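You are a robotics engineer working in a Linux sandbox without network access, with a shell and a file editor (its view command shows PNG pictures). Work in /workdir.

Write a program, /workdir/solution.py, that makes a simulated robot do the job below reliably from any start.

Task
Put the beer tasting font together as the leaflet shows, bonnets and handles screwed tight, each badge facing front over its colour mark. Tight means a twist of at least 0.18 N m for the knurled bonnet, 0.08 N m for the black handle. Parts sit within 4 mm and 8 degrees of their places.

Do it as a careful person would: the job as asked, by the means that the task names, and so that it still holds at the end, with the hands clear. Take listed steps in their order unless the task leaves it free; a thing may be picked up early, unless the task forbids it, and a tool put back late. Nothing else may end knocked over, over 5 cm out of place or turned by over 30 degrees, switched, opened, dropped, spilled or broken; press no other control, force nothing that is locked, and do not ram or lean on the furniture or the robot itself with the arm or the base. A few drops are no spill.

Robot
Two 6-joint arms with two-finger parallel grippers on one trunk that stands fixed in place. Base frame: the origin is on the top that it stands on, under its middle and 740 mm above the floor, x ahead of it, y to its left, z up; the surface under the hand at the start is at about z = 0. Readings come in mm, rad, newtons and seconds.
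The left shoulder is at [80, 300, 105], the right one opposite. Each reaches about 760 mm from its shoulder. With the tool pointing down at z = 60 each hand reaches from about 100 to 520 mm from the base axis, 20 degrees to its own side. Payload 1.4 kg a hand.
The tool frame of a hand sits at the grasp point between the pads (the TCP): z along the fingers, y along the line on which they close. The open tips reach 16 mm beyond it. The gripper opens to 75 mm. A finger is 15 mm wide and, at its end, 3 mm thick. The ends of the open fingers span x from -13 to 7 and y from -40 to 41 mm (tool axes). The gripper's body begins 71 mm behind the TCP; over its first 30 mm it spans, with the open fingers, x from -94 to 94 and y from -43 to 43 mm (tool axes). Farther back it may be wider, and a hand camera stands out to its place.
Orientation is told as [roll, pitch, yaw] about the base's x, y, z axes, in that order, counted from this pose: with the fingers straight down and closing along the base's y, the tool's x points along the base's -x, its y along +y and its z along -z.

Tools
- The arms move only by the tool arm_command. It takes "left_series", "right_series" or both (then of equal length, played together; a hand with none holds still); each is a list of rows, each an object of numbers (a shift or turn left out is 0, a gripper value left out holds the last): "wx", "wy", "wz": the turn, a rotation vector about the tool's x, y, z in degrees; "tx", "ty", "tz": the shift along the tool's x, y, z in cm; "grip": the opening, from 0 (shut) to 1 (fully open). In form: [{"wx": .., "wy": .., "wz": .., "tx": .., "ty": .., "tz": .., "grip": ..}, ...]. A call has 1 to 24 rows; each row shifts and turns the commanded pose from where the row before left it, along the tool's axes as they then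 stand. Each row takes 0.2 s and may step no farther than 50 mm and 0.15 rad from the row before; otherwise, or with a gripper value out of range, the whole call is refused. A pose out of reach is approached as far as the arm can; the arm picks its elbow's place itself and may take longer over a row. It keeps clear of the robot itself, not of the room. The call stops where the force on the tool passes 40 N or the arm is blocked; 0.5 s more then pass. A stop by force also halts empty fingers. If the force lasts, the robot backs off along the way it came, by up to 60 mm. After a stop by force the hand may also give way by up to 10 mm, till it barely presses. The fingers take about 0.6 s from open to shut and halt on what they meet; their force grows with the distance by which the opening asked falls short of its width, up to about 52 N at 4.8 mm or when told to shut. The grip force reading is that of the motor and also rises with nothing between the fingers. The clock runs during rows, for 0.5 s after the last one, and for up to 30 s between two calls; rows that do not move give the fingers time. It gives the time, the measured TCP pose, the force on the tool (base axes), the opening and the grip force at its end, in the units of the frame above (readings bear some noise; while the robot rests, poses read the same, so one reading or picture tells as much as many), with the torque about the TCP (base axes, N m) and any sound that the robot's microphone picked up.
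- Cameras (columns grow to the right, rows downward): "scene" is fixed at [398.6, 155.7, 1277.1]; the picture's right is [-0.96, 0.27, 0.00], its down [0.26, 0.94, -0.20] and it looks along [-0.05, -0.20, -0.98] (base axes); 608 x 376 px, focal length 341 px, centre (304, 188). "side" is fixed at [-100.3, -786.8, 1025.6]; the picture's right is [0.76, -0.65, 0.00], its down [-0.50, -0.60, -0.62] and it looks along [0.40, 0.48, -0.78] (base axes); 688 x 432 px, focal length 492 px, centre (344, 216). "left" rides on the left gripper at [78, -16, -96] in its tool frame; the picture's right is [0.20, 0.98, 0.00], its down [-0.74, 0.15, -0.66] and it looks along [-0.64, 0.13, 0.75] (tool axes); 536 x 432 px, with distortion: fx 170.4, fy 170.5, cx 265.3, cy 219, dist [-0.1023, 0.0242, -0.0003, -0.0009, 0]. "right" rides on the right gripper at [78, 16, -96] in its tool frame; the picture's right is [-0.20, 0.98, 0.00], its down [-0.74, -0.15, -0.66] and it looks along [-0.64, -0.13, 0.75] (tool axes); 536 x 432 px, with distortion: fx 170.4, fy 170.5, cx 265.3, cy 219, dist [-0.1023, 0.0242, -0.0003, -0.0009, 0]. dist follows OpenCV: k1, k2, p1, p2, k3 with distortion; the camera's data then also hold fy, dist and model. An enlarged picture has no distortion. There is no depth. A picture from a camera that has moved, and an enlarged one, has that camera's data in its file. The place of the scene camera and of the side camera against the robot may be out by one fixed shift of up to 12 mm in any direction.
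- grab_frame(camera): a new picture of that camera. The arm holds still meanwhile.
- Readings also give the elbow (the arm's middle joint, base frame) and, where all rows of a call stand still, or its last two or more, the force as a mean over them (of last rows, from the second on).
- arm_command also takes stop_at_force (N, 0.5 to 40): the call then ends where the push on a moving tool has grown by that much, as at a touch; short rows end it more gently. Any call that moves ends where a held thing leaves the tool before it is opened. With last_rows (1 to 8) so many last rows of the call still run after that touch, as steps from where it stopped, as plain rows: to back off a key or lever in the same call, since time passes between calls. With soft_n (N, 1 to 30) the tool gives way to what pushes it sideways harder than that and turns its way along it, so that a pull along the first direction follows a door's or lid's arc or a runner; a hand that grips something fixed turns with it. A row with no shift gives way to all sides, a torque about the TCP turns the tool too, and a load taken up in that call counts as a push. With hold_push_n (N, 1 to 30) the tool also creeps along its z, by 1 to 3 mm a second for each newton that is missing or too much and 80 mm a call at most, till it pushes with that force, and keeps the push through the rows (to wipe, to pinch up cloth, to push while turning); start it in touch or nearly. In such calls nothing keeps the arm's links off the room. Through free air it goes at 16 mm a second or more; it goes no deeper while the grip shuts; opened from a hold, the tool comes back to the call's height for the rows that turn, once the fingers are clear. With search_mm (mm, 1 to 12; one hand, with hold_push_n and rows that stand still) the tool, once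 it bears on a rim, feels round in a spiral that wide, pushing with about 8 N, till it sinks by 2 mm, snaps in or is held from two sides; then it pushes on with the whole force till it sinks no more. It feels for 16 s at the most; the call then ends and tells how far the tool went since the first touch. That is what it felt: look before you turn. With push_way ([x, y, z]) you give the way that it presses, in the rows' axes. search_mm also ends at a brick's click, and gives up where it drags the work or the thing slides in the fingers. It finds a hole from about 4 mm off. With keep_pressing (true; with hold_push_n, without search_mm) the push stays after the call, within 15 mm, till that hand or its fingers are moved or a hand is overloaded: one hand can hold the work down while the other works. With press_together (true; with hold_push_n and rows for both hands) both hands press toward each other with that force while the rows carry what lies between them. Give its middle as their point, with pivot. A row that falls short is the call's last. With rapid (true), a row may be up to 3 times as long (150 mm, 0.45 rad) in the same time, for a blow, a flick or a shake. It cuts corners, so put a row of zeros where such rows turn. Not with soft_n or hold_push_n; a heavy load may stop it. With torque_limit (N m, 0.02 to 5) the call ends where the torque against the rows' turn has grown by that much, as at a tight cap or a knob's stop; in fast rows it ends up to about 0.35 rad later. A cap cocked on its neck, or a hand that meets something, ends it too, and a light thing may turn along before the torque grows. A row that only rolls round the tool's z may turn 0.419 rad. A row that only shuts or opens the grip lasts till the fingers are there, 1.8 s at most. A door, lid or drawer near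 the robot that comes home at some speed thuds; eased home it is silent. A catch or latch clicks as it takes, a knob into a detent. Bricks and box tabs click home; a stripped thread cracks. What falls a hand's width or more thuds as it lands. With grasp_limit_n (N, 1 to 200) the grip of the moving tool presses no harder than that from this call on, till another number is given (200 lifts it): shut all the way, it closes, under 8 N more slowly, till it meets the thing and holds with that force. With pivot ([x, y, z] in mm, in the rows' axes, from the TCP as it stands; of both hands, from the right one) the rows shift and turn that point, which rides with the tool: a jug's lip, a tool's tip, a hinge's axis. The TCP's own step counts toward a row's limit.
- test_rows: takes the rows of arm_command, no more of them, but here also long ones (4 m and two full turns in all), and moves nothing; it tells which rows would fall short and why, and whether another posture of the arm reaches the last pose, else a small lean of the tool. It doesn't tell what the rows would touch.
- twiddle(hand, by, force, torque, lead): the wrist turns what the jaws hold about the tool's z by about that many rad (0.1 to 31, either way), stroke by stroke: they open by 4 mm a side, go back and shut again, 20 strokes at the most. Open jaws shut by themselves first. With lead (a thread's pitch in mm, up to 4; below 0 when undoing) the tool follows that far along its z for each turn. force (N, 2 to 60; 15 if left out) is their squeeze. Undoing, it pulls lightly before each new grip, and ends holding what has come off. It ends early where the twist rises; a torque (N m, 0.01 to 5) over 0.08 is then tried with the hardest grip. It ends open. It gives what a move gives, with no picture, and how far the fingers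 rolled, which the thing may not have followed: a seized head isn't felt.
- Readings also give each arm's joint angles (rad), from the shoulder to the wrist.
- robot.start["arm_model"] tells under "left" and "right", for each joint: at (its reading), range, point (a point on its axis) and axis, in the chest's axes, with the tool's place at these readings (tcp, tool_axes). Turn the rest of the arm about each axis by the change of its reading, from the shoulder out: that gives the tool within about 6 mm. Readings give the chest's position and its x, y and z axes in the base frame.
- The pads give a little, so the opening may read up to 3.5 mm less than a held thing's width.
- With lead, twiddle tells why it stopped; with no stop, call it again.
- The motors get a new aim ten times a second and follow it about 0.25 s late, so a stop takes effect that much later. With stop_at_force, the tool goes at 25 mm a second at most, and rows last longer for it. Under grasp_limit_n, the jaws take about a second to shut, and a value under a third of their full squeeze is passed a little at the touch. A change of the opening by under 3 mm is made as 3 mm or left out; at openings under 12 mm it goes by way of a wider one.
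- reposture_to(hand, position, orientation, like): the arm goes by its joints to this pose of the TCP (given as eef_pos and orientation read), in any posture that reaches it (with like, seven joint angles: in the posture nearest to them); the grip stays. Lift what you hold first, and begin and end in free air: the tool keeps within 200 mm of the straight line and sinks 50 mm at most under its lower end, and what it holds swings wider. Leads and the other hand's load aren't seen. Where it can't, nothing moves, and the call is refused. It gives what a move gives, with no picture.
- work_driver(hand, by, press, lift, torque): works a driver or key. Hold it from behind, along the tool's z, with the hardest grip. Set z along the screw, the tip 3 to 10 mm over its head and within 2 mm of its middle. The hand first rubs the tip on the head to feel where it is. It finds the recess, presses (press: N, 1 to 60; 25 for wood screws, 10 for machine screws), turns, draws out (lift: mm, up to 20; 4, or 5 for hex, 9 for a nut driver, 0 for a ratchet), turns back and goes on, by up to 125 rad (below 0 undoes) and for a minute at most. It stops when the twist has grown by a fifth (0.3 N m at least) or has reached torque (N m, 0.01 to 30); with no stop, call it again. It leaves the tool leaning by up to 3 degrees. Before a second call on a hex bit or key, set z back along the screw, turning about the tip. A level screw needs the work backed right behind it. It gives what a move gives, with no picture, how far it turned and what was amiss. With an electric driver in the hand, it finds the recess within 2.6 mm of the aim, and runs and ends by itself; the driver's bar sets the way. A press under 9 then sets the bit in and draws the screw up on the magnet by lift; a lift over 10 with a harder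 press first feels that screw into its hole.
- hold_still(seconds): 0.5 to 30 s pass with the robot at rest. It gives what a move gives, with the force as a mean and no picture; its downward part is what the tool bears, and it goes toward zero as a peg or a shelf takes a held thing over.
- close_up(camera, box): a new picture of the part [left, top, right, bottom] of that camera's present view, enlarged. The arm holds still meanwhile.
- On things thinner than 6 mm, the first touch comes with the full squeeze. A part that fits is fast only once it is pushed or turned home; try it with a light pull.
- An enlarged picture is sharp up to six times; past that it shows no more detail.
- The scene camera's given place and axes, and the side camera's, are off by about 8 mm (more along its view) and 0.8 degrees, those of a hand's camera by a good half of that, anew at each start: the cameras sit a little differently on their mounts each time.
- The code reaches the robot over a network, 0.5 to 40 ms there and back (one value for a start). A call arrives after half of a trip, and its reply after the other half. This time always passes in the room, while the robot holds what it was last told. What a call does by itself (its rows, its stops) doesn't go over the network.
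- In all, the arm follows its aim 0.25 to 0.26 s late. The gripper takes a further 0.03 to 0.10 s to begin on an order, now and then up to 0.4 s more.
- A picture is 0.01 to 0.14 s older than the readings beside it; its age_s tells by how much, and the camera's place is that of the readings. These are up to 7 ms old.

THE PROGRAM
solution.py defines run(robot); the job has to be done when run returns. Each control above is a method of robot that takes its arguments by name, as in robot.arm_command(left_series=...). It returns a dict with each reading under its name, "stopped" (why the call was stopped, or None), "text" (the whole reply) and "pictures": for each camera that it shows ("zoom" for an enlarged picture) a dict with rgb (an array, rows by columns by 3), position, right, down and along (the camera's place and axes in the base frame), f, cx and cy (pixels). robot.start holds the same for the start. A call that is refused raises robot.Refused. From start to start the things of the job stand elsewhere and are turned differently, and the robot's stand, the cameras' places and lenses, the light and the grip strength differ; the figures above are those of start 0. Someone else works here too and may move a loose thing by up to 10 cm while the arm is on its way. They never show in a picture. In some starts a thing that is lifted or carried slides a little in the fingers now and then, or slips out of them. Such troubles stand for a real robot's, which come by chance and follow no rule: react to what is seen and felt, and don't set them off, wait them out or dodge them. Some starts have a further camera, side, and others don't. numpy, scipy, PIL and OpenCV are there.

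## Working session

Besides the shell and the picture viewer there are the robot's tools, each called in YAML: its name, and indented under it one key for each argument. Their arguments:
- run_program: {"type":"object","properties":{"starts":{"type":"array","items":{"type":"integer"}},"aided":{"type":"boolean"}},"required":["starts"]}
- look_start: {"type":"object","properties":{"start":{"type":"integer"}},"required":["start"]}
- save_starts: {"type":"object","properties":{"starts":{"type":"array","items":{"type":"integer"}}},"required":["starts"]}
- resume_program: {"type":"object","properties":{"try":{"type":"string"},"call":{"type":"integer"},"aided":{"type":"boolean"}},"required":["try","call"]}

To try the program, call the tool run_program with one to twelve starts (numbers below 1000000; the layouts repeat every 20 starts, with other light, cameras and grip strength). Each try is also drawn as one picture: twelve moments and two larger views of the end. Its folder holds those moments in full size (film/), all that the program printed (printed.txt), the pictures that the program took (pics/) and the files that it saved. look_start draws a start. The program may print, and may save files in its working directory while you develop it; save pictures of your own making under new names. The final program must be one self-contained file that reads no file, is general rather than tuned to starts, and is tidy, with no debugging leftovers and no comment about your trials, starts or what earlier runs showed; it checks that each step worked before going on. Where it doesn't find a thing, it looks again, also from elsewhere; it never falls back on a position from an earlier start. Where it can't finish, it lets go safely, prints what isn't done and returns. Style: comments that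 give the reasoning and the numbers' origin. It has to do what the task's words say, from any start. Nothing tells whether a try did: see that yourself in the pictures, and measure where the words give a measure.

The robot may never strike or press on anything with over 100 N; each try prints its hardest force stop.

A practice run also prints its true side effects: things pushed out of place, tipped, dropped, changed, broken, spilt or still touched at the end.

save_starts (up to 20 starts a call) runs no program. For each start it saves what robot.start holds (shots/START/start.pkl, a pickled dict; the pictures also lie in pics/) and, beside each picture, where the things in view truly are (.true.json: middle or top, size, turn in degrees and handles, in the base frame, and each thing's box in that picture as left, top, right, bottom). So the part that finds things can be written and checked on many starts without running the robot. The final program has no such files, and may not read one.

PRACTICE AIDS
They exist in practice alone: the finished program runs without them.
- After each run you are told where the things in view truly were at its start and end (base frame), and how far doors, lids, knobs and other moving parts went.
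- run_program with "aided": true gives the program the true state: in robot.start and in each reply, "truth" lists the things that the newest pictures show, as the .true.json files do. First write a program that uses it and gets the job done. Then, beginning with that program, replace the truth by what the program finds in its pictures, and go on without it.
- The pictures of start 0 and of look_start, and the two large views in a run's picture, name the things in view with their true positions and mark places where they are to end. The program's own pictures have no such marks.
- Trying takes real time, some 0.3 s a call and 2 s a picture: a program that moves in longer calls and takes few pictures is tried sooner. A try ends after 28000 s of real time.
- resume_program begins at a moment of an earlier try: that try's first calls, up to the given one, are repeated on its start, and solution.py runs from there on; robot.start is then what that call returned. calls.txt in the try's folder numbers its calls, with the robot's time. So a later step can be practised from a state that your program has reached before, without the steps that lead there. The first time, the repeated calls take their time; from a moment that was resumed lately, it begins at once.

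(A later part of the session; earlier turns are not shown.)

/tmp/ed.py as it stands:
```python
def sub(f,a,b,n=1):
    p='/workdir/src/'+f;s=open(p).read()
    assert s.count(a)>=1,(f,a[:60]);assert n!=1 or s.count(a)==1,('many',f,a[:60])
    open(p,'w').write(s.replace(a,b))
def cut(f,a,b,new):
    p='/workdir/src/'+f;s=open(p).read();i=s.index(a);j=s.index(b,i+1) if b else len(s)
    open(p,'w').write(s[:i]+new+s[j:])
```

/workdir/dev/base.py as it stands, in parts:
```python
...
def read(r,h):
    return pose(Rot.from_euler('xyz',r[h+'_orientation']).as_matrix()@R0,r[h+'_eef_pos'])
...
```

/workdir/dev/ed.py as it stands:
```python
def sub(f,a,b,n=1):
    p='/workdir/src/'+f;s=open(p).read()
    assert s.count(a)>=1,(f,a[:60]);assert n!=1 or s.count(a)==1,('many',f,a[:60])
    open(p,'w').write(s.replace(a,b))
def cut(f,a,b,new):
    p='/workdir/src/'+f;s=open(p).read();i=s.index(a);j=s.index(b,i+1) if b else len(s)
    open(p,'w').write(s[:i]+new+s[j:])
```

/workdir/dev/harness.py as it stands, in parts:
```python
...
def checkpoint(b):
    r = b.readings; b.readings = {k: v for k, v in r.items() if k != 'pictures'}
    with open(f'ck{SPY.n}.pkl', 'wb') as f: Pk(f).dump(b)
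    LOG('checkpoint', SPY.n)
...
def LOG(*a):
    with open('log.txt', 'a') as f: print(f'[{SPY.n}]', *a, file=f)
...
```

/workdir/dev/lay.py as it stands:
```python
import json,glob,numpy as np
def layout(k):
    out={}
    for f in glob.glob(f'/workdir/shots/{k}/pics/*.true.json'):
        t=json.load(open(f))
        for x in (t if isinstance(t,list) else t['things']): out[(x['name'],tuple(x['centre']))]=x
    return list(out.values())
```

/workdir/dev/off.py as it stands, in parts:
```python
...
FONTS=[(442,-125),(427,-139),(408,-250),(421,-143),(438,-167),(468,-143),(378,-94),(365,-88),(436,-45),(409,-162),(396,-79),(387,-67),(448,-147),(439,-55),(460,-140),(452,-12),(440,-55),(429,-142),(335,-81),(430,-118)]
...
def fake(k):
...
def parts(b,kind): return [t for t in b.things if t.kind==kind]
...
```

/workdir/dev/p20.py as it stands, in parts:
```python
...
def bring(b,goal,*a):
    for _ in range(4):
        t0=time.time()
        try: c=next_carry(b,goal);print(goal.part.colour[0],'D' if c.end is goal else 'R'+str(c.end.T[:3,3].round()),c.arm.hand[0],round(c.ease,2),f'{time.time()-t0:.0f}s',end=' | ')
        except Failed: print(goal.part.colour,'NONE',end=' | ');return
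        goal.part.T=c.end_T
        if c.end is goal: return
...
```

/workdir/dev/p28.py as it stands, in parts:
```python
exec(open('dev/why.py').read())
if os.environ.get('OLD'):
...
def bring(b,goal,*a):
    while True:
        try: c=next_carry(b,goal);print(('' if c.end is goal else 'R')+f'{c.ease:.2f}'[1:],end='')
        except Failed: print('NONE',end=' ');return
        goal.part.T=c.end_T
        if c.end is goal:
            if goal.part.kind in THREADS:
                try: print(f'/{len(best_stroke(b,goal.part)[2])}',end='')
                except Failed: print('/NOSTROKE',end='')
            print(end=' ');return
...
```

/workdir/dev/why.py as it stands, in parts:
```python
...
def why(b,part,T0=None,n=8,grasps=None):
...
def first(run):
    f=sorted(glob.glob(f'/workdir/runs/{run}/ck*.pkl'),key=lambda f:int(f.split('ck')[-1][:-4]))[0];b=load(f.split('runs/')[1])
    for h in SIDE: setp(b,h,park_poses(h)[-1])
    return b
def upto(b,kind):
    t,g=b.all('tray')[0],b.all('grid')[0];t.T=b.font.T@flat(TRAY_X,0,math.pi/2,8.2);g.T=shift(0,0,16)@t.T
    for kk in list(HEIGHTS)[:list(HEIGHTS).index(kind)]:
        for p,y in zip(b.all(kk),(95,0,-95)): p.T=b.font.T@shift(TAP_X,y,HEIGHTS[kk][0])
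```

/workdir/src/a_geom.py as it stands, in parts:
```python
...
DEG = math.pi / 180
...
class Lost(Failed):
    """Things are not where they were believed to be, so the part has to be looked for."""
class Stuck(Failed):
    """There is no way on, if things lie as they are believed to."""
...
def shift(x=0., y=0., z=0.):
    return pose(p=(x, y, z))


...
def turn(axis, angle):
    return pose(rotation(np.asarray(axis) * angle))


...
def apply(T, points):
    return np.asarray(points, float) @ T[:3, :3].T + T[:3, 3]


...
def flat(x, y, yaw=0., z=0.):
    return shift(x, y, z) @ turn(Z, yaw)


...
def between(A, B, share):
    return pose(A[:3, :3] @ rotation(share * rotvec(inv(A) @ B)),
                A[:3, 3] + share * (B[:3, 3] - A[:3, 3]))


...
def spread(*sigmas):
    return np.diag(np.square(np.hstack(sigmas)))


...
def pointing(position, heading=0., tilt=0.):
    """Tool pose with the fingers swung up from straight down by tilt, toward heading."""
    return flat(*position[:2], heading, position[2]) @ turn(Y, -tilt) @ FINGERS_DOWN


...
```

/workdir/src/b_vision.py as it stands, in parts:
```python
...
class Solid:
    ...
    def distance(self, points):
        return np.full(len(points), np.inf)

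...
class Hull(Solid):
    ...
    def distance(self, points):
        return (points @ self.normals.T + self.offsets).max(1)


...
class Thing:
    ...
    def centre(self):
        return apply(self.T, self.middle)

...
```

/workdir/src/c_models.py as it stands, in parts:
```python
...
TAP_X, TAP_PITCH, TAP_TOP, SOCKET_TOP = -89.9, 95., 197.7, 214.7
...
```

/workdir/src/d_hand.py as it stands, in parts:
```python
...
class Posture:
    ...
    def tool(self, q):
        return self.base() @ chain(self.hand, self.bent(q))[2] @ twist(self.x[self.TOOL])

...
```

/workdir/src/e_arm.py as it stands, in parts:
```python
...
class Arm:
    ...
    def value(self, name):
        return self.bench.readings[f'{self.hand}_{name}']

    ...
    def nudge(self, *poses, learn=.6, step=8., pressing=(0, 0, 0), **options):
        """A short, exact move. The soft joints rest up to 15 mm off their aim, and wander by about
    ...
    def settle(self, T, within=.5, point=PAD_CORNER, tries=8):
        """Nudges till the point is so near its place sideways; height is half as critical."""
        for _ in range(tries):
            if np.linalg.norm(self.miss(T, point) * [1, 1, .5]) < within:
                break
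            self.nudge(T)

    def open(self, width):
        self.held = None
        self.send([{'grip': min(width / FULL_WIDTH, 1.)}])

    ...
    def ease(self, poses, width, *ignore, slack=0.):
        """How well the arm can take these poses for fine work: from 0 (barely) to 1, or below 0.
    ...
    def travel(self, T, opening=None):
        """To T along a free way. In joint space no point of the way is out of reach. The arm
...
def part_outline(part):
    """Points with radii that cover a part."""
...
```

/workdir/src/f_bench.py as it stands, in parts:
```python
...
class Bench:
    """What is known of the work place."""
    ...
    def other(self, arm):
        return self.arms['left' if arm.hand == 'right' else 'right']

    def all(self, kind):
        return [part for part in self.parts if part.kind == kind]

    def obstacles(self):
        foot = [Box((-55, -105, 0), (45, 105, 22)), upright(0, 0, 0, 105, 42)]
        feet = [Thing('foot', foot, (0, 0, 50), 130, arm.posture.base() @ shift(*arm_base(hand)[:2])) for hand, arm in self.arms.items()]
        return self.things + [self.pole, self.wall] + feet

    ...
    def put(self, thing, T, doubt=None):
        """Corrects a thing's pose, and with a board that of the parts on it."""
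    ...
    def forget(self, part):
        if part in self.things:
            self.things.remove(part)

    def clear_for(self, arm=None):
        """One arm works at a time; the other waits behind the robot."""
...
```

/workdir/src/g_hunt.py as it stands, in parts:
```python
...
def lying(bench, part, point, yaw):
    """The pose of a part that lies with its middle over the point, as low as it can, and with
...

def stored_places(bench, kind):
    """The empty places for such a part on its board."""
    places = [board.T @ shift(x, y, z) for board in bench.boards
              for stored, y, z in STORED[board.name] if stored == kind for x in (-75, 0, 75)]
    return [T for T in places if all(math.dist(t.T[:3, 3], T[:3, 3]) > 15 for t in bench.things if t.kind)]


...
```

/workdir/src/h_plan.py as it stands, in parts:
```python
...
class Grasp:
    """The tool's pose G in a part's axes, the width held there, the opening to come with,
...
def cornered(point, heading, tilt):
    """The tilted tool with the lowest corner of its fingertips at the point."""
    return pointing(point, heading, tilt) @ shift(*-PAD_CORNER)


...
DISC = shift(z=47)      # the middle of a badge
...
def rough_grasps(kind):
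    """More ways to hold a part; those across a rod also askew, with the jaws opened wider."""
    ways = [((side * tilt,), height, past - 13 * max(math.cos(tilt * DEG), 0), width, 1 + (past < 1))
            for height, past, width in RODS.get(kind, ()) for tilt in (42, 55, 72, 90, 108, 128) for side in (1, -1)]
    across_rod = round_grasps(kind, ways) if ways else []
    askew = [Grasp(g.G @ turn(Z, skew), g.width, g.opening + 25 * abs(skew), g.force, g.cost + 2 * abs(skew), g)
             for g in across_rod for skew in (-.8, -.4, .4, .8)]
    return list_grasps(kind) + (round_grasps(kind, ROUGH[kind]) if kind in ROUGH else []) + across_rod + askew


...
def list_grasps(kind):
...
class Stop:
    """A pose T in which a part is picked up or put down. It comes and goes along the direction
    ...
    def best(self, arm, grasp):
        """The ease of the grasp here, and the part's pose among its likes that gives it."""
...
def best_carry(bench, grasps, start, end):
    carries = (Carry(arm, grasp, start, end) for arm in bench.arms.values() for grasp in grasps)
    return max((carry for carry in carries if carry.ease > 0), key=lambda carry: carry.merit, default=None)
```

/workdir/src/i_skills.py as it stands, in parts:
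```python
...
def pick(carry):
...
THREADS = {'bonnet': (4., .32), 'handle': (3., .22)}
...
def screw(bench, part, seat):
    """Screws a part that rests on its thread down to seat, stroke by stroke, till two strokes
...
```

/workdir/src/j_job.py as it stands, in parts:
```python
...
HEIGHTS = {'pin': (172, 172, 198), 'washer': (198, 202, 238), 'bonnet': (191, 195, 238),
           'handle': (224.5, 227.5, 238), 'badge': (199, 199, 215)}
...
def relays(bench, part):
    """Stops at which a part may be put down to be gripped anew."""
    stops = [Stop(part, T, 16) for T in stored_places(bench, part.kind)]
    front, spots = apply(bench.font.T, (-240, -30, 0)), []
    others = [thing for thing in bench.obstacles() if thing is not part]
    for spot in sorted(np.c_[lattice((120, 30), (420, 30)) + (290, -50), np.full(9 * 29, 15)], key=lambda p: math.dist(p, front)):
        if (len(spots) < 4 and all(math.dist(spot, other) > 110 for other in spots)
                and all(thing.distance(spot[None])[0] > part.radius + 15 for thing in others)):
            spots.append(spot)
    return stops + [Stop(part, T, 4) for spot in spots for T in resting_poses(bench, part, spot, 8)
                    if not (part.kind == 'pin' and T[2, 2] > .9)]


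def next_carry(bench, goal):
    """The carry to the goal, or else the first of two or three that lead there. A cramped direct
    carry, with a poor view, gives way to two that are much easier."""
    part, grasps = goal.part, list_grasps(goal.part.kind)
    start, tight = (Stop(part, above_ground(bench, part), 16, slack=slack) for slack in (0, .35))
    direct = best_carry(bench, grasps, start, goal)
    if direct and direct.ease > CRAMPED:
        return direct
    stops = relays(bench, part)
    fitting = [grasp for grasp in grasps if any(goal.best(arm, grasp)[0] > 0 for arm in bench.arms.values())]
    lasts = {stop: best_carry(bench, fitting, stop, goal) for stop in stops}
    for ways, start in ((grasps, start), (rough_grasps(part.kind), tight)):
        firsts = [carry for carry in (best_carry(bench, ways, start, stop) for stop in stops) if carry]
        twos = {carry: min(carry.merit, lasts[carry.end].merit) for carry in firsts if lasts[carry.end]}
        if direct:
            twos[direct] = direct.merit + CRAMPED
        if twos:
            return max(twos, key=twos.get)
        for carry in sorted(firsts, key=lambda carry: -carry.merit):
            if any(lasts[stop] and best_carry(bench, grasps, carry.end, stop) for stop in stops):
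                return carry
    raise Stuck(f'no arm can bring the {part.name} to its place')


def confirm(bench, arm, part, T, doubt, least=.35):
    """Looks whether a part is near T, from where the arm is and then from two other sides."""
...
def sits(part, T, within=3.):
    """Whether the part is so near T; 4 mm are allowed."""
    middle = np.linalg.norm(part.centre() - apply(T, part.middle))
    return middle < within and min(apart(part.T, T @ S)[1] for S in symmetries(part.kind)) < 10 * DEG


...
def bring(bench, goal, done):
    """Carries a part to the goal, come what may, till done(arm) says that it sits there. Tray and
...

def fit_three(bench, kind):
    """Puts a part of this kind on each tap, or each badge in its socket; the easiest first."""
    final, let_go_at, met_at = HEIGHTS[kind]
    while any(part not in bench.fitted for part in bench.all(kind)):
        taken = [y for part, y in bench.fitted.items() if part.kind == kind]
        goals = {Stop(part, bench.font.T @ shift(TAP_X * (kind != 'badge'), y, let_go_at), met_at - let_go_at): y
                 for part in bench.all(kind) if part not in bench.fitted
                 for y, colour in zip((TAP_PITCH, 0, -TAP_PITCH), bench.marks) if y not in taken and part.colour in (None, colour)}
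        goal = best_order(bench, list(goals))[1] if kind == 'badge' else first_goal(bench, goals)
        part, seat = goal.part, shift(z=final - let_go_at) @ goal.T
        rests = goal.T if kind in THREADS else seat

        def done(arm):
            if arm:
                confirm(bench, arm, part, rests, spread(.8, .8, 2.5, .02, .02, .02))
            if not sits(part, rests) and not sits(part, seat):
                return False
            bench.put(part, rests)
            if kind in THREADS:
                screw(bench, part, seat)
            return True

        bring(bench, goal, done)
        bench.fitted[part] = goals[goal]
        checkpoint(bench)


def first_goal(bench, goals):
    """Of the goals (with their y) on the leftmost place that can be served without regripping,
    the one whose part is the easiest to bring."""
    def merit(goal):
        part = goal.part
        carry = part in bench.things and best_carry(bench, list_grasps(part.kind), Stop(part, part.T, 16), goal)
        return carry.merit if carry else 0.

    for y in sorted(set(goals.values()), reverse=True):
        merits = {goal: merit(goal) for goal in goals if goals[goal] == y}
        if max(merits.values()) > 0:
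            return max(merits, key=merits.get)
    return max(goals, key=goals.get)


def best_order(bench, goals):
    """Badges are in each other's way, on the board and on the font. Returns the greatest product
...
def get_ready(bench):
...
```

```bash
cd /workdir; cat /tmp/p28b | cut -c1-130 | sed -n '8,10p;17,24p'; python - <<'E'
exec(open('/workdir/dev/ed.py').read())
sub('h_plan.py','''    """More ways to hold a part; those across a rod also askew, with the jaws opened wider."""
''','''    """More ways to hold a part; those across a rod also askew, with the jaws opened wider."""
    if kind == 'badge':
        # Lying on either face, by the rim. Leaning to the wings' side, the hand can stand it up.
        return list_grasps(kind) + [
            Grasp(DISC @ turn(Y, face * 90 * DEG) @ turn(Z, heading * DEG) @ shift(13 * math.cos(tilt) * (tilt < 0))
                  @ cornered((0, 0, -2.9 - 13 * min(math.sin(tilt), 0)), 0, tilt), 58, 72, 40, 1)
            for face in (1, -1) for heading in range(0, 360, 20) for tilt in np.array((-34, -28, 1, 25)) * DEG]
''')
sub('j_job.py','''    stops = [Stop(part, T, 16) for T in stored_places(bench, part.kind)]
''','''    stops = [Stop(part, T @ turn(Z, spin), 16) for T in stored_places(bench, part.kind)
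             for spin in (0, math.pi)[:1 + (part.kind == 'badge')]]
''')
E
cat > dev/p29.py <<'E'
exec(open('dev/why.py').read())
def name(T): return ('L'+('up' if T[2,0]<0 else 'dn')) if abs(T[2,2])<.5 else 'font' if T[2,3]>100 else 'slot'+('F' if T[0,0]>0 else 'R')
for k in map(int,sys.argv[1:]):
    b=fake(k);b.wall.T=shift(y=max(FONTS[k][1],-190));upto(b,'badge');B=parts(b,'badge');B.sort(key=lambda p:p.T[0,3]);rng=np.random.default_rng(k);print(k,end=' ')
    for n in range(2):
        p=B[0];T0=p.T;b.forget(p)
        while True:
            pt=T0[:3,3]+np.r_[rng.normal(0,60,2),0];p.T=lying(b,p,pt,rng.uniform(0,6.28))@turn(Z,math.pi*n)
            pts=apply(p.T,part_outline(p)[:,:3])
            if min(o.distance(pts).min() for o in b.things)>-1.5 and abs(p.T[2,2])<.1: break
        b.put(p,p.T);goal=Stop(p,b.font.T@shift(0,(95,0,-95)[(n+k)%3],199),16);t0=time.time();print(name(p.T),end='>')
        for _ in range(6):
            try: c=next_carry(b,goal);print(name(c.end_T),f'{c.ease:.2f}'[1:],end='>',sep='')
            except Failed:
                s=Stop(p,p.T,16,slack=.35);print('NONE',round(max(s.best(a,g)[0] for a in b.arms.values() for g in rough_grasps('badge')),2),p.centre().round(),end='');break
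            p.T=c.end_T
            if c.end is goal: break
        print(f' {time.time()-t0:.0f}s',end=' | ',flush=True);p.T=T0
    print()
E
python - <<'E'
exec(open('/workdir/dev/off.py').read())
for g in rough_grasps('badge')[len(list_grasps('badge')):][:4]+rough_grasps('badge')[-4:]:
    print(apply(g.G,[(7,0,16),(-6,0,16)]).round(1).tolist(),g.G[:3,2].round(2))
E
```

```text
[[4.4, 0.0, 36.2], [-2.9, 0.0, 25.4]] [-0.83  0.    0.56]
[[3.2, 0.0, 35.5], [-2.9, 0.0, 24.0]] [-0.88  0.    0.47]
[[-2.9, 0.0, 47.0], [-2.7, 0.0, 34.0]] [-1.    0.   -0.02]
[[-2.9, 0.0, 47.0], [2.6, 0.0, 35.2]] [-0.91  0.   -0.42]
[[-4.4, -3.7, 57.1], [2.9, -7.4, 67.3]] [ 0.83  0.19 -0.53]
[[-3.2, -3.9, 57.8], [2.9, -7.9, 68.6]] [ 0.88  0.16 -0.44]
[[2.9, 0.0, 47.0], [2.7, -4.4, 59.2]] [ 1.   -0.01  0.02]
[[2.9, 0.0, 47.0], [-2.6, -4.0, 58.1]] [ 0.91 -0.14  0.4 ]
```

```bash
cd /workdir; python - <<'E'
exec(open('/workdir/dev/ed.py').read())
cut('h_plan.py',"            Grasp(DISC @ turn(Y, face","    ways = [((side",'''            Grasp(DISC @ turn(Y, face * 90 * DEG) @ pointing((0, 0, -2.9), heading * DEG, tilt * DEG)
                  @ shift(6 if tilt < 0 else -7, 0, -16), 58, 72, 40, 1)
            for face in (1, -1) for heading in range(0, 360, 20) for tilt in (-34, -28, 1, 25)]
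''')
exec(open('/workdir/dev/off.py').read())
for g in rough_grasps('badge')[len(list_grasps('badge')):][:4]:
    print(apply(g.G,[(7,0,16),(-6,0,16)]).round(1).tolist(),g.G[:3,2].round(2))
E
cat /tmp/o1 /tmp/o2 | cut -c1-130 | grep -E "^(7|8|9|16|17|18|19) "; pgrep -f p28 | wc -l
```

```text
[[4.4, 0.0, 57.8], [-2.9, 0.0, 47.0]] [-0.83  0.    0.56]
[[3.2, 0.0, 58.5], [-2.9, 0.0, 47.0]] [-0.88  0.    0.47]
[[-2.9, 0.0, 47.0], [-2.7, 0.0, 34.0]] [-1.    0.   -0.02]
[[-2.9, 0.0, 47.0], [2.6, 0.0, 35.2]] [-0.91  0.   -0.42]
7 pi .99 .00 .91 wa .99 .00 .95 bo .99/13 .00/13 R.99.00/12 ha .97/13 .97/12 .99/10 ba .94 .95 .42 
16 pi .00 .99 .92 wa .00 .99 R.99.00 bo .99/13 .99/13 R.00.99/13 ha .00/13 .99/13 .98/13 ba .95 R.58.95 .94 
3
```

```bash
cd /workdir; grep -E "^(8|9|17|18|19) " /tmp/p28b | cut -c1-130; export OMP_NUM_THREADS=1; (timeout 420 python dev/p29.py 0 2 4 6 8 > /tmp/o1 2>&1 & timeout 420 python dev/p29.py 11 13 15 17 19 > /tmp/o2 2>&1; wait); cat /tmp/o1 /tmp/o2
```

```text
8 pi .99 .99 .99 wa .99 .00 .54 bo .99/13 .00/13 R.00.99/13 ha .99/13 .99/13 .99/13 ba .94 .95 .94 
9 pi .00 .99 .96 wa .00 .99 .95 bo .00/13 .99/13 .97/13 ha .00/13 .99/12 .99/11 ba .94 .64 .77 
17 pi .00 .98 .56 wa .00 .99 .56 bo .99/13 .99/13 .95/13 ha .99/13 .00/13 .99/12 ba .93 .83 .59 
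18 pi .00 .99 .98 wa .00 .99 .98 bo .99/13 .98/13 .96/12 ha .98/13 .98/12 .93/9 ba .94 .95 .72 
19 pi .00 .99 .98 wa .00 .99 .98 bo .00/13 .99/13 .97/13 ha .00/13 .99/13 .95/12 ba .62 .52 .54 
0 Lup>slotF.00>font.69> 16s | Ldn>NONE 0.94 [ 341. -372.   14.] 13s | 
2 Lup>NONE -1.0 [  30. -403.    4.] 10s | Ldn>NONE 0.94 [ 157. -465.   14.] 15s | 
4 Lup>NONE 1.0 [ 293. -521.    4.] 34s | Ldn>NONE 0.98 [ 272. -392.   14.] 14s | 
6 Lup>NONE 0.94 [ 229. -309.   14.] 29s | Ldn>NONE 0.91 [ 270. -359.   14.] 13s | 
8 Lup>slotF.26>font.95> 20s | Ldn>NONE 0.99 [ 312. -457.    4.] 18s | 
11 Lup>NONE 0.27 [ 204. -243.   14.] 14s | Ldn>NONE -1.0 [  91. -231.    4.] 11s | 
13 Lup>slotF.15>font.95> 18s | Ldn>NONE 0.99 [ 317. -243.   14.] 15s | 
15 Lup>slotF.21>font.94> 18s | Ldn>NONE 0.98 [ 274. -246.   14.] 15s | 
17 Lup>NONE 1.0 [ 194. -536.    4.] 35s | Ldn>NONE 1.0 [ 326. -544.    4.] 20s | 
19 Lup>slotF.06>font.68> 19s | Ldn>NONE 1.0 [ 277. -374.   14.] 16s | 
```

```bash
cd /workdir; python - <<'E'
exec(open('/workdir/dev/ed.py').read())
cut('j_job.py',"        for carry in sorted(firsts","    raise Stuck(f'no arm can bring",'''        leading = [stop for stop in stops if lasts[stop]]
        for _ in range(2 if firsts else 0):
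            holds = [(arm, grasp) for arm in bench.arms.values() for grasp in ways
                     if any(stop.best(arm, grasp.square)[0] > 0 for stop in leading)]
            leading = [stop for stop in stops if any(stop.best(*hold)[0] > 0 for hold in holds)]
            if any(carry.end in leading for carry in firsts):
                return max((carry for carry in firsts if carry.end in leading), key=lambda carry: carry.merit)
''')
sub('j_job.py','or else the first of two or three that lead there','or else the first of up to four that lead there')
E
export OMP_NUM_THREADS=1; (timeout 400 python dev/p29.py 0 4 6 8 > /tmp/o1 2>&1 & timeout 400 python dev/p29.py 11 13 17 19 > /tmp/o2 2>&1; wait); cat /tmp/o1 /tmp/o2
```

```text
0 Lup>slotF.00>font.69> 16s | Ldn>NONE 0.94 [ 341. -372.   14.] 25s | 
4 Lup>NONE 1.0 [ 293. -521.    4.] 22s | Ldn>NONE 0.98 [ 272. -392.   14.] 20s | 
6 Lup>NONE 0.94 [ 229. -309.   14.] 22s | Ldn>NONE 0.91 [ 270. -359.   14.] 14s | 
8 Lup>slotF.26>font.95> 20s | Ldn>NONE 0.99 [ 312. -457.    4.] 32s | 
11 Lup>NONE 0.27 [ 204. -243.   14.] 13s | Ldn>NONE -1.0 [  91. -231.    4.] 11s | 
13 Lup>slotF.15>font.95> 17s | Ldn>NONE 0.99 [ 317. -243.   14.] 28s | 
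17 Lup>NONE 1.0 [ 194. -536.    4.] 33s | Ldn>NONE 1.0 [ 326. -544.    4.] 33s | 
19 Lup>slotF.06>font.68> 19s | Ldn>NONE 1.0 [ 277. -374.   14.] 31s | 
```

```bash
cd /workdir; cat > dev/p30.py <<'E'
exec(open('dev/p29.py').read().split('for k in map')[0])
for k in map(int,sys.argv[1:]):
    b=fake(k);upto(b,'badge');B=parts(b,'badge');B.sort(key=lambda p:p.T[0,3]);p=B[0];b.forget(p)
    G=rough_grasps('badge')[len(list_grasps('badge')):];lab=[(f,h,t) for f in (1,-1) for h in range(0,360,20) for t in (-34,-28,1,25)]
    for s in relays(b,p):
        ok=[(a.hand[0],lab[i],round(float(s.best(a,g)[0]),2)) for a in b.arms.values() for i,g in enumerate(G) if lab[i][2]<0 and s.best(a,g)[0]>0]
        if ok or 'slot' in name(s.T): print(k,name(s.T),s.T[:3,3].round(),s.T[:2,2].round(1),len(ok),ok[:5] if 'slot' not in name(s.T) else ok)
    print('spots',{tuple(apply(s.T,p.middle).round()[:2]) for s in relays(b,p)})
E
python dev/p30.py 4 6 | cut -c1-260 | head -60
```

```text
4 slotF [ 253. -422.   10.] [0. 0.] 3 [('r', (-1, 0, -34), 0.02), ('r', (-1, 320, -34), 0.86), ('r', (-1, 340, -34), 0.43)]
4 slotR [ 253. -422.   10.] [0. 0.] 3 [('r', (1, 140, -34), 0.86), ('r', (1, 160, -34), 0.43), ('r', (1, 180, -34), 0.02)]
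spots {(np.float64(170.0), np.float64(-80.0)), (np.float64(170.0), np.float64(-200.0)), (np.float64(253.0), np.float64(-422.0)), (np.float64(200.0), np.float64(160.0)), (np.float64(200.0), np.float64(40.0))}
6 slotF [ 237. -370.   10.] [0. 0.] 0 []
6 slotR [ 237. -370.   10.] [0. 0.] 0 []
spots {(np.float64(170.0), np.float64(250.0)), (np.float64(170.0), np.float64(-470.0)), (np.float64(237.0), np.float64(-370.0)), (np.float64(290.0), np.float64(-470.0)), (np.float64(170.0), np.float64(130.0))}
```

```bash
cd /workdir; python - <<'E'
exec(open('/workdir/dev/ed.py').read())
sub('h_plan.py','pointing((0, 0, -2.9), heading','pointing((0, 0, -2), heading')
sub('h_plan.py','for heading in range(0, 360, 20) for tilt in (-34, -28, 1, 25)]','for heading in range(0, 360, 15) for tilt in (-35, -28, -20, 1, 25)]')
E
sed -i 's/range(0,360,20) for t in (-34,-28,1,25)/range(0,360,15) for t in (-35,-28,-20,1,25)/; s/if ok or .slot. in name(s.T)/if "slot" in name(s.T)/' dev/p30.py; export OMP_NUM_THREADS=1; python dev/p30.py 4 6 11 17 0| grep -v spots | cut -c1-230 > /tmp/o2 & timeout 200 python dev/p29.py 4 6 17 0; wait; cat /tmp/o2
```

```text
4 Lup>Lup.98>slotF.60>font.67> 48s | Ldn>Ldn.97>slotR.14>NONE 0.96 [ 253. -422.   48.] 68s | 
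6 Lup>NONE 0.89 [ 229. -309.   14.] 23s | Ldn>NONE 0.99 [ 270. -359.   14.] 14s | 4 slotF [ 253. -422.   10.] [0. 0.] 5 [('r', (-1, 0, -35), 0.21), ('r', (-1, 315, -35), 0.78), ('r', (-1, 315, -28), 0.14), ('r', (-1, 330, -35), 0.82), ('r', (-1, 345, -35), 0.51)]
4 slotR [ 253. -422.   10.] [0. 0.] 5 [('r', (1, 135, -35), 0.78), ('r', (1, 135, -28), 0.14), ('r', (1, 150, -35), 0.82), ('r', (1, 165, -35), 0.51), ('r', (1, 180, -35), 0.21)]
6 slotF [ 237. -370.   10.] [0. 0.] 0 []
6 slotR [ 237. -370.   10.] [0. 0.] 0 []
11 slotF [ 202. -325.   10.] [0. 0.] 0 []
11 slotR [ 202. -325.   10.] [0. 0.] 0 []
17 slotF [ 270. -423.   10.] [0. 0.] 6 [('r', (-1, 0, -35), 0.31), ('r', (-1, 15, -35), 0.11), ('r', (-1, 315, -35), 0.89), ('r', (-1, 315, -28), 0.2), ('r', (-1, 330, -35), 0.87), ('r', (-1, 345, -35), 0.57)]
17 slotR [ 270. -423.   10.] [0. 0.] 6 [('r', (1, 135, -35), 0.89), ('r', (1, 135, -28), 0.2), ('r', (1, 150, -35), 0.87), ('r', (1, 165, -35), 0.57), ('r', (1, 180, -35), 0.31), ('r', (1, 195, -35), 0.11)]
0 slotF [ 263. -429.   10.] [0. 0.] 6 [('r', (-1, 0, -35), 0.35), ('r', (-1, 15, -35), 0.14), ('r', (-1, 315, -35), 0.89), ('r', (-1, 315, -28), 0.16), ('r', (-1, 330, -35), 0.9), ('r', (-1, 345, -35), 0.62)]
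0 slotR [ 263. -429.   10.] [0. 0.] 6 [('r', (1, 135, -35), 0.89), ('r', (1, 135, -28), 0.16), ('r', (1, 150, -35), 0.9), ('r', (1, 165, -35), 0.62), ('r', (1, 180, -35), 0.35), ('r', (1, 195, -35), 0.14)]
```

```bash
cd /workdir; cat > dev/p31.py <<'E'
exec(open('dev/p29.py').read().split('for k in map')[0])
for k in map(int,sys.argv[1:]):
    b=fake(k);upto(b,'badge');B=parts(b,'badge');B.sort(key=lambda p:p.T[0,3]);p=B[0];b.forget(p)
    print(k,end=' ')
    for y in (95,0,-95):
        s=Stop(p,b.font.T@shift(0,y,199),16);ok=[]
        for a,h,t in itertools.product(b.arms.values(),range(-55,56,5),(-38,-35,-32,-28)):
            g=Grasp(DISC@turn(Y,-90*DEG)@pointing((0,0,-2),h*DEG,t*DEG)@shift(6,0,-16),58,72,40,1)
            e=s.best(a,g)[0]
            if e>0: ok.append((round(float(e),2),a.hand[0],h,t))
        print(len(ok),sorted(ok)[::-1][:3],end=' | ')
    print()
E
export OMP_NUM_THREADS=1; python dev/p31.py 0 2 4 6 8 10 > /tmp/o2 & python dev/p31.py 11 13 15 17 18 19; wait; cat /tmp/o2
```

```text
11 0 [] | 0 [] | 0 [] | 
13 0 [] | 0 [] | 0 [] | 
15 0 [] | 0 [] | 0 [] | 
17 0 [] | 0 [] | 0 [] | 
18 0 [] | 0 [] | 0 [] | 
19 0 [] | 0 [] | 0 [] | 
0 0 [] | 0 [] | 0 [] | 
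2 0 [] | 0 [] | 0 [] | 
4 0 [] | 0 [] | 0 [] | 
6 0 [] | 0 [] | 0 [] | 
8 0 [] | 0 [] | 0 [] | 
10 0 [] | 0 [] | 0 [] | 
```

```bash
cd /workdir; python - <<'E'
exec(open('/workdir/dev/ed.py').read())
sub('g_hunt.py','''def stored_places(bench, kind):
    """The empty places for such a part on its board."""''','''def stored_places(bench, part):
    """The places for such a part on its board that no other one takes up."""''')
sub('g_hunt.py','if stored == kind for x in (-75, 0, 75)]','if stored == part.kind for x in (-75, 0, 75)]')
sub('g_hunt.py','''    return [T for T in places if all(math.dist(t.T[:3, 3], T[:3, 3]) > 15 for t in bench.things if t.kind)]''','''    others = [other for other in bench.things if other.kind and other is not part]
    return [T for T in places if all(math.dist(other.T[:3, 3], T[:3, 3]) > 15 for other in others)]''')
sub('g_hunt.py','stored_places(bench, part.kind)','stored_places(bench, part)')
sub('j_job.py','stored_places(bench, part.kind)','stored_places(bench, part)')
cut('j_job.py','def fit_three','def first_goal','''def fit_one(bench, goal):
    """Brings a small part to its tap or socket, and screws it down if it has a thread."""
    part = goal.part
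    final, let_go_at, _ = HEIGHTS[part.kind]
    seat = shift(z=final - let_go_at) @ goal.T
    rests = goal.T if part.kind in THREADS else seat

    def done(arm):
        if arm:
            confirm(bench, arm, part, rests, spread(.8, .8, 2.5, .02, .02, .02))
        if not sits(part, rests) and not sits(part, seat):
            return False
        bench.put(part, rests)
        if part.kind in THREADS:
            screw(bench, part, seat)
        return True

    bring(bench, goal, done)


def fit_three(bench, kind):
    """Puts a part of this kind on each tap, or each badge in its socket; the easiest first.
    One that gives trouble is tried again after the others, when there is more room."""
    _, let_go_at, met_at = HEIGHTS[kind]
    waiting, put_off = bench.all(kind), []
    while waiting or put_off:
        taken = [y for part, y in bench.fitted.items() if part.kind == kind]
        goals = {Stop(part, bench.font.T @ shift(TAP_X * (kind != 'badge'), y, let_go_at), met_at - let_go_at): y
                 for part in waiting or put_off for y, colour in zip((TAP_PITCH, 0, -TAP_PITCH), bench.marks)
                 if y not in taken and part.colour in (None, colour)}
        goal = best_order(bench, list(goals))[1] if kind == 'badge' else first_goal(bench, goals)
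        (waiting or put_off).remove(goal.part)
        try:
            fit_one(bench, goal)
            bench.fitted[goal.part] = goals[goal]
        except Stuck:
            if not waiting:
                raise
            put_off.append(goal.part)
        checkpoint(bench)


''')
sub('j_job.py','waiting, put_off = bench.all(kind), []','waiting, put_off = [part for part in bench.all(kind) if part not in bench.fitted], []')
s=open('dev/p29.py').read().replace("    for n in range(2):\n","    B[1].T=b.font.T@shift(0,95,199);B[2].T=b.font.T@shift(0,-95,199)\n    for n in range(2):\n").replace("(95,0,-95)[(n+k)%3]","0")
open('dev/p29.py','w').write(s)
E
export OMP_NUM_THREADS=1; (timeout 330 python dev/p29.py 6 4 0 8 > /tmp/o1 2>&1 & timeout 330 python dev/p29.py 11 13 17 19 > /tmp/o2 2>&1; wait); cat /tmp/o1; echo; cat /tmp/o2
```

```text
6 Lup>Lup.89>slotF.75>font.63> 35s | Ldn>slotR.48>slotF.92>font.63> 24s | 
4 Lup>Lup.98>slotF.69>font.45> 49s | Ldn>slotR.42>slotF.63>font.45> 32s | 
0 Lup>slotF.66>font.41> 13s | Ldn>Ldn.97>slotR.06>slotF.57>font.41> 86s | 
8 Lup>slotF.72>font.40> 21s | Ldn>slotR.67>slotF.85>font.40> 44s | 

11 Lup>Lup.56>slotF.25>font.60> 27s | Ldn>NONE -1.0 [  91. -231.    4.] 6s | 
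13 Lup>slotF.72>font.40> 14s | Ldn>slotR.73>slotF.93>font.40> 35s | 
17 Lup>slotF.60>font.45> 21s | Ldn>slotR.58>slotF.64>font.45> 46s | 
19 Lup>slotF.36>font.43> 19s | Ldn>slotR.39>slotF.32>font.43> 41s | 
```

```bash
cd /workdir; cat > dev/e22.py <<'E'


def experiment(robot):
    global place, screw
    b = Bench(robot); get_ready(b); checkpoint(b)
    rng = np.random.default_rng(int(abs(robot.start['left_eef_pos'][0]) * 10))
    arm = b.arms['right']; b.clear_for(arm)
    for spot in ((190, -150), (200, -520), (170, -80)):
        T = pointing((*spot, 45), 0, 10 * DEG)
        if arm.ease([T], 75) > .5:
            arm.travel(T)
            try: arm.nudge(shift(z=-45) @ T); arm.settle(shift(z=-45) @ T)
            except Lost as e: LOG('BUMP', e, arm.value('force'), arm.tool()[:3, 3])
            break
    real_place, drops = place, {}
    def dropping(carry, insist=True):
        part, arm = carry.start.part, carry.arm
        if part.kind in ('badge', 'bonnet') and carry.end_T[2, 3] > 100 and drops.get(part, 0) < 1 + (part.kind == 'bonnet') and len(drops) < 4 + (part in drops):
            drops[part] = drops.get(part, 0) + 1
            for _ in range(50):
                T = between(arm.tool(), carry.tool(40), rng.uniform(0, .35)); T[:3, 3] += np.r_[rng.normal(0, 30, 2) - (25, 0), 0]
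                if part.kind == 'bonnet': T = shift(z=40) @ T @ turn(Z, rng.choice((-1.3, 1.3)))
                if arm.ease([T], arm.held_width, part) > .3: break
            arm.travel(T); arm.open(70); LOG('TROUBLE DROP', part.name, part.centre())
            raise Lost('slipped')
        return real_place(carry, insist)
    place, screw = dropping, lambda *a: None
    for kind in ('pin', 'bonnet'):
        y = 95 if b.boards[0].T[1, 3] > b.font.T[1, 3] else -95
        goals = {Stop(p, b.font.T @ shift(TAP_X, y, HEIGHTS[kind][1]), HEIGHTS[kind][2] - HEIGHTS[kind][1]): y for p in b.all(kind)}
        try: fit_one(b, first_goal(b, goals))
        except Failed as e: LOG('TROUBLE FAILED', e)
    checkpoint(b)
    for k, part in enumerate(sorted(b.all('handle'), key=lambda p: p.T[0, 3])):
        try:
            s = 1 if part.T[1, 3] > b.font.T[1, 3] else -1
            ends = [Stop(part, flat(x, b.font.T[1, 3] + s * y), 4) for x in (150, 220, 290, 360, 430) for y in (700, 640, 580, 520)]
            ends = [e for e in ends if all(t.distance(e.T[None, :3, 3] + 8 * Z)[0] > 45 for t in b.obstacles())]
            c = next(filter(None, (best_carry(b, list_grasps('handle'), Stop(part, part.T, 16), e) for e in ends)))
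            pick(c); place(c)
        except (Failed, StopIteration) as e: LOG('TROUBLE handle', repr(e))
    checkpoint(b)
    fit_three(b, 'badge')
    b.clear_for()
E
./mk dev/e22.py
```

```text
(no output)
```

run_program:
  starts: [4,6,13,17]

```text
start 4: the program ran to its end; ended at 4578 s after 2410 calls; force stops 1, the hardest at 40 N; side effects: none; picture: runs/046_start4/film.png
truly, at the start (base frame, mm): ball pin middle [342.0, 102.0, 43.0], turned -98.0 degrees; nylon washer middle [348.0, 146.0, 21.0], turned -98.0 degrees; yellow beer badge middle [328.0, -421.0, 48.0], turned -89.0 degrees; ball pin middle [416.0, 92.0, 43.0], turned -98.0 degrees; nylon washer middle [422.0, 136.0, 21.0], turned -98.0 degrees; blue beer badge middle [403.0, -420.0, 48.0], turned -89.0 degrees; ball pin middle [491.0, 82.0, 43.0], turned -98.0 degrees; nylon washer middle [497.0, 126.0, 21.0], turned -98.0 degrees; red beer badge middle [253.0, -422.0, 48.0], turned -89.0 degrees; narrow drip tray middle [264.0, 306.0, 11.0], turned 180.0 degrees; drip grid middle [401.0, -526.0, 7.0], turned 172.0 degrees; knurled bonnet middle [354.0, 190.0, 18.0], turned -98.0 degrees; black handle middle [265.0, -314.0, 12.0], turned 82.0 degrees; knurled bonnet middle [428.0, 180.0, 18.0], turned -98.0 degrees; black handle middle [315.0, -336.0, 21.0], turned -92.0 degrees; knurled bonnet middle [503.0, 170.0, 18.0], turned -98.0 degrees
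truly, at the end (base frame, mm): ball pin middle [355.0, -55.0, 205.0], turned -105.0 degrees; nylon washer middle [348.0, 146.0, 21.0], turned -98.0 degrees; yellow beer badge middle [312.0, -355.0, 28.0], turned 144.0 degrees; ball pin middle [416.0, 92.0, 43.0], turned -98.0 degrees; nylon washer middle [422.0, 136.0, 21.0], turned -98.0 degrees; blue beer badge middle [358.0, -330.0, 9.0], turned -101.0 degrees; ball pin middle [491.0, 82.0, 43.0], turned -98.0 degrees; nylon washer middle [497.0, 126.0, 21.0], turned -98.0 degrees; red beer badge middle [247.0, -766.0, 25.0], turned -82.0 degrees; narrow drip tray middle [264.0, 306.0, 11.0], turned 180.0 degrees; drip grid middle [401.0, -527.0, 7.0], turned 173.0 degrees; knurled bonnet middle [415.0, 39.0, 8.0], turned -23.0 degrees; black handle middle [256.0, -312.0, 12.0], turned 82.0 degrees; knurled bonnet middle [428.0, 180.0, 18.0], turned -98.0 degrees; black handle middle [304.0, -336.0, 17.0], turned 156.0 degrees; knurled bonnet middle [503.0, 170.0, 18.0], turned -98.0 degrees
<run_path>.Failed: the blue badge is not in its place: the blue badge is not where it was put

start 6: the program ran to its end; ended at 1603 s after 686 calls; force stops 0; side effects: wj handle0 on the floor; picture: runs/046_start6/film.png
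truly, at the start (base frame, mm): ball pin middle [268.0, 95.0, 43.0], turned -87.0 degrees; yellow beer badge middle [312.0, -374.0, 48.0], turned -93.0 degrees; ball pin middle [342.0, 99.0, 43.0], turned -87.0 degrees; nylon washer middle [340.0, 144.0, 21.0], turned -87.0 degrees; blue beer badge middle [386.0, -377.0, 48.0], turned -93.0 degrees; ball pin middle [417.0, 103.0, 43.0], turned -87.0 degrees; nylon washer middle [415.0, 148.0, 21.0], turned -87.0 degrees; red beer badge middle [237.0, -370.0, 48.0], turned -93.0 degrees; narrow drip tray middle [266.0, 360.0, 11.0], turned 37.0 degrees; drip grid middle [265.0, -467.0, 7.0], turned 180.0 degrees; knurled bonnet middle [263.0, 184.0, 18.0], turned -87.0 degrees; black handle middle [240.0, -297.0, 48.0], turned -93.0 degrees; knurled bonnet middle [338.0, 188.0, 18.0], turned -87.0 degrees; black handle middle [296.0, -293.0, 21.0], turned -143.0 degrees; knurled bonnet middle [413.0, 192.0, 18.0], turned -87.0 degrees; black handle middle [390.0, -304.0, 48.0], turned -93.0 degrees
truly, at the end (base frame, mm): ball pin middle [305.0, -5.0, 205.0], turned -105.0 degrees; yellow beer badge middle [300.0, -64.0, 19.0], turned -84.0 degrees; ball pin middle [342.0, 99.0, 43.0], turned -87.0 degrees; nylon washer middle [340.0, 144.0, 21.0], turned -87.0 degrees; blue beer badge middle [347.0, -175.0, 17.0], turned 92.0 degrees; ball pin middle [417.0, 103.0, 43.0], turned -87.0 degrees; nylon washer middle [415.0, 148.0, 21.0], turned -87.0 degrees; red beer badge middle [261.0, -321.0, 20.0], turned -17.0 degrees; narrow drip tray middle [266.0, 360.0, 11.0], turned 37.0 degrees; drip grid middle [283.0, -464.0, 7.0], turned 179.0 degrees; knurled bonnet middle [292.0, 130.0, 25.0], turned 127.0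 degrees; knurled bonnet middle [338.0, 188.0, 18.0], turned -87.0 degrees; black handle middle [297.0, -283.0, 23.0], turned 120.0 degrees; knurled bonnet middle [413.0, 192.0, 18.0], turned -87.0 degrees; black handle middle [147.0, -740.0, 38.0], turned -164.0 degrees; handle board middle [313.0, -346.0, 13.0], turned -93.0 degrees
<run_path>.Stuck: no arm can bring the blue badge to its place

start 13: the program ran to its end; ended at 2435 s after 1517 calls; force stops 0; side effects: wj handle0 on the floor; picture: runs/046_start13/film.png
truly, at the start (base frame, mm): ball pin middle [188.0, 182.0, 43.0], turned -101.0 degrees; nylon washer middle [197.0, 226.0, 21.0], turned -101.0 degrees; yellow beer badge middle [388.0, -327.0, 48.0], turned -94.0 degrees; ball pin middle [262.0, 167.0, 43.0], turned -101.0 degrees; nylon washer middle [271.0, 211.0, 21.0], turned -101.0 degrees; blue beer badge middle [463.0, -333.0, 48.0], turned -94.0 degrees; ball pin middle [335.0, 152.0, 43.0], turned -101.0 degrees; nylon washer middle [344.0, 197.0, 21.0], turned -101.0 degrees; red beer badge middle [314.0, -322.0, 48.0], turned -94.0 degrees; narrow drip tray middle [265.0, 435.0, 11.0], turned -21.0 degrees; drip grid middle [384.0, -499.0, 7.0], turned -177.0 degrees; knurled bonnet middle [206.0, 269.0, 18.0], turned -101.0 degrees; black handle middle [319.0, -249.0, 48.0], turned -94.0 degrees; knurled bonnet middle [279.0, 255.0, 18.0], turned -101.0 degrees; black handle middle [384.0, -221.0, 12.0], turned 85.0 degrees; knurled bonnet middle [353.0, 240.0, 18.0], turned -101.0 degrees
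truly, at the end (base frame, mm): ball pin middle [188.0, 182.0, 43.0], turned -102.0 degrees; nylon washer middle [197.0, 226.0, 21.0], turned -101.0 degrees; yellow beer badge middle [182.0, -79.0, 4.0], turned -39.0 degrees; ball pin middle [355.0, 45.0, 205.0], turned -120.0 degrees; nylon washer middle [271.0, 211.0, 21.0], turned -103.0 degrees; blue beer badge middle [450.0, -332.0, 48.0], turned -94.0 degrees; ball pin middle [335.0, 152.0, 43.0], turned -102.0 degrees; nylon washer middle [344.0, 196.0, 21.0], turned -110.0 degrees; red beer badge middle [343.0, -328.0, 23.0], turned -94.0 degrees; narrow drip tray middle [265.0, 435.0, 11.0], turned -21.0 degrees; drip grid middle [384.0, -499.0, 7.0], turned -177.0 degrees; knurled bonnet middle [206.0, 270.0, 18.0], turned -102.0 degrees; black handle middle [-75.0, -959.0, -728.0], turned 2.0 degrees; knurled bonnet middle [325.0, 219.0, 25.0], turned 157.0 degrees; black handle middle [384.0, -218.0, 12.0], turned 85.0 degrees; knurled bonnet middle [353.0, 240.0, 18.0], turned -102.0 degrees
<run_path>.Failed: the yellow badge is not in its place: the yellow badge does not go in

start 17: the program ran to its end; ended at 3765 s after 1707 calls; force stops 0; side effects: wj handle0 on the floor; picture: runs/046_start17/film.png
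truly, at the start (base frame, mm): ball pin middle [284.0, 46.0, 43.0], turned -91.0 degrees; nylon washer middle [285.0, 91.0, 21.0], turned -91.0 degrees; yellow beer badge middle [345.0, -420.0, 48.0], turned -88.0 degrees; ball pin middle [359.0, 45.0, 43.0], turned -91.0 degrees; nylon washer middle [360.0, 90.0, 21.0], turned -91.0 degrees; blue beer badge middle [420.0, -418.0, 48.0], turned -88.0 degrees; ball pin middle [434.0, 44.0, 43.0], turned -91.0 degrees; nylon washer middle [435.0, 89.0, 21.0], turned -91.0 degrees; red beer badge middle [270.0, -422.0, 48.0], turned -88.0 degrees; narrow drip tray middle [259.0, 275.0, 11.0], turned 168.0 degrees; drip grid middle [284.0, -538.0, 7.0], turned 2.0 degrees; knurled bonnet middle [286.0, 151.0, 18.0], turned -53.0 degrees; black handle middle [284.0, -339.0, 22.0], turned -138.0 degrees; knurled bonnet middle [360.0, 134.0, 18.0], turned -91.0 degrees; black handle middle [345.0, -327.0, 21.0], turned -149.0 degrees; knurled bonnet middle [435.0, 133.0, 18.0], turned -91.0 degrees
truly, at the end (base frame, mm): ball pin middle [355.0, -55.0, 205.0], turned -105.0 degrees; nylon washer middle [286.0, 90.0, 21.0], turned -90.0 degrees; yellow beer badge middle [349.0, -436.0, 35.0], turned 106.0 degrees; ball pin middle [359.0, 45.0, 43.0], turned -91.0 degrees; nylon washer middle [360.0, 90.0, 21.0], turned -91.0 degrees; blue beer badge middle [527.0, -428.0, 12.0], turned -89.0 degrees; ball pin middle [434.0, 44.0, 43.0], turned -91.0 degrees; nylon washer middle [435.0, 89.0, 21.0], turned -91.0 degrees; red beer badge middle [228.0, -395.0, 25.0], turned -45.0 degrees; narrow drip tray middle [259.0, 275.0, 11.0], turned 168.0 degrees; drip grid middle [284.0, -538.0, 7.0], turned 2.0 degrees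; knurled bonnet middle [255.0, 97.0, 18.0], turned -41.0 degrees; knurled bonnet middle [360.0, 134.0, 18.0], turned -91.0 degrees; black handle middle [352.0, -314.0, 12.0], turned 75.0 degrees; knurled bonnet middle [435.0, 133.0, 18.0], turned -91.0 degrees; black handle middle [479.0, -354.0, 48.0], turned -85.0 degrees
<run_path>.Stuck: no arm can bring the blue badge to its place
```

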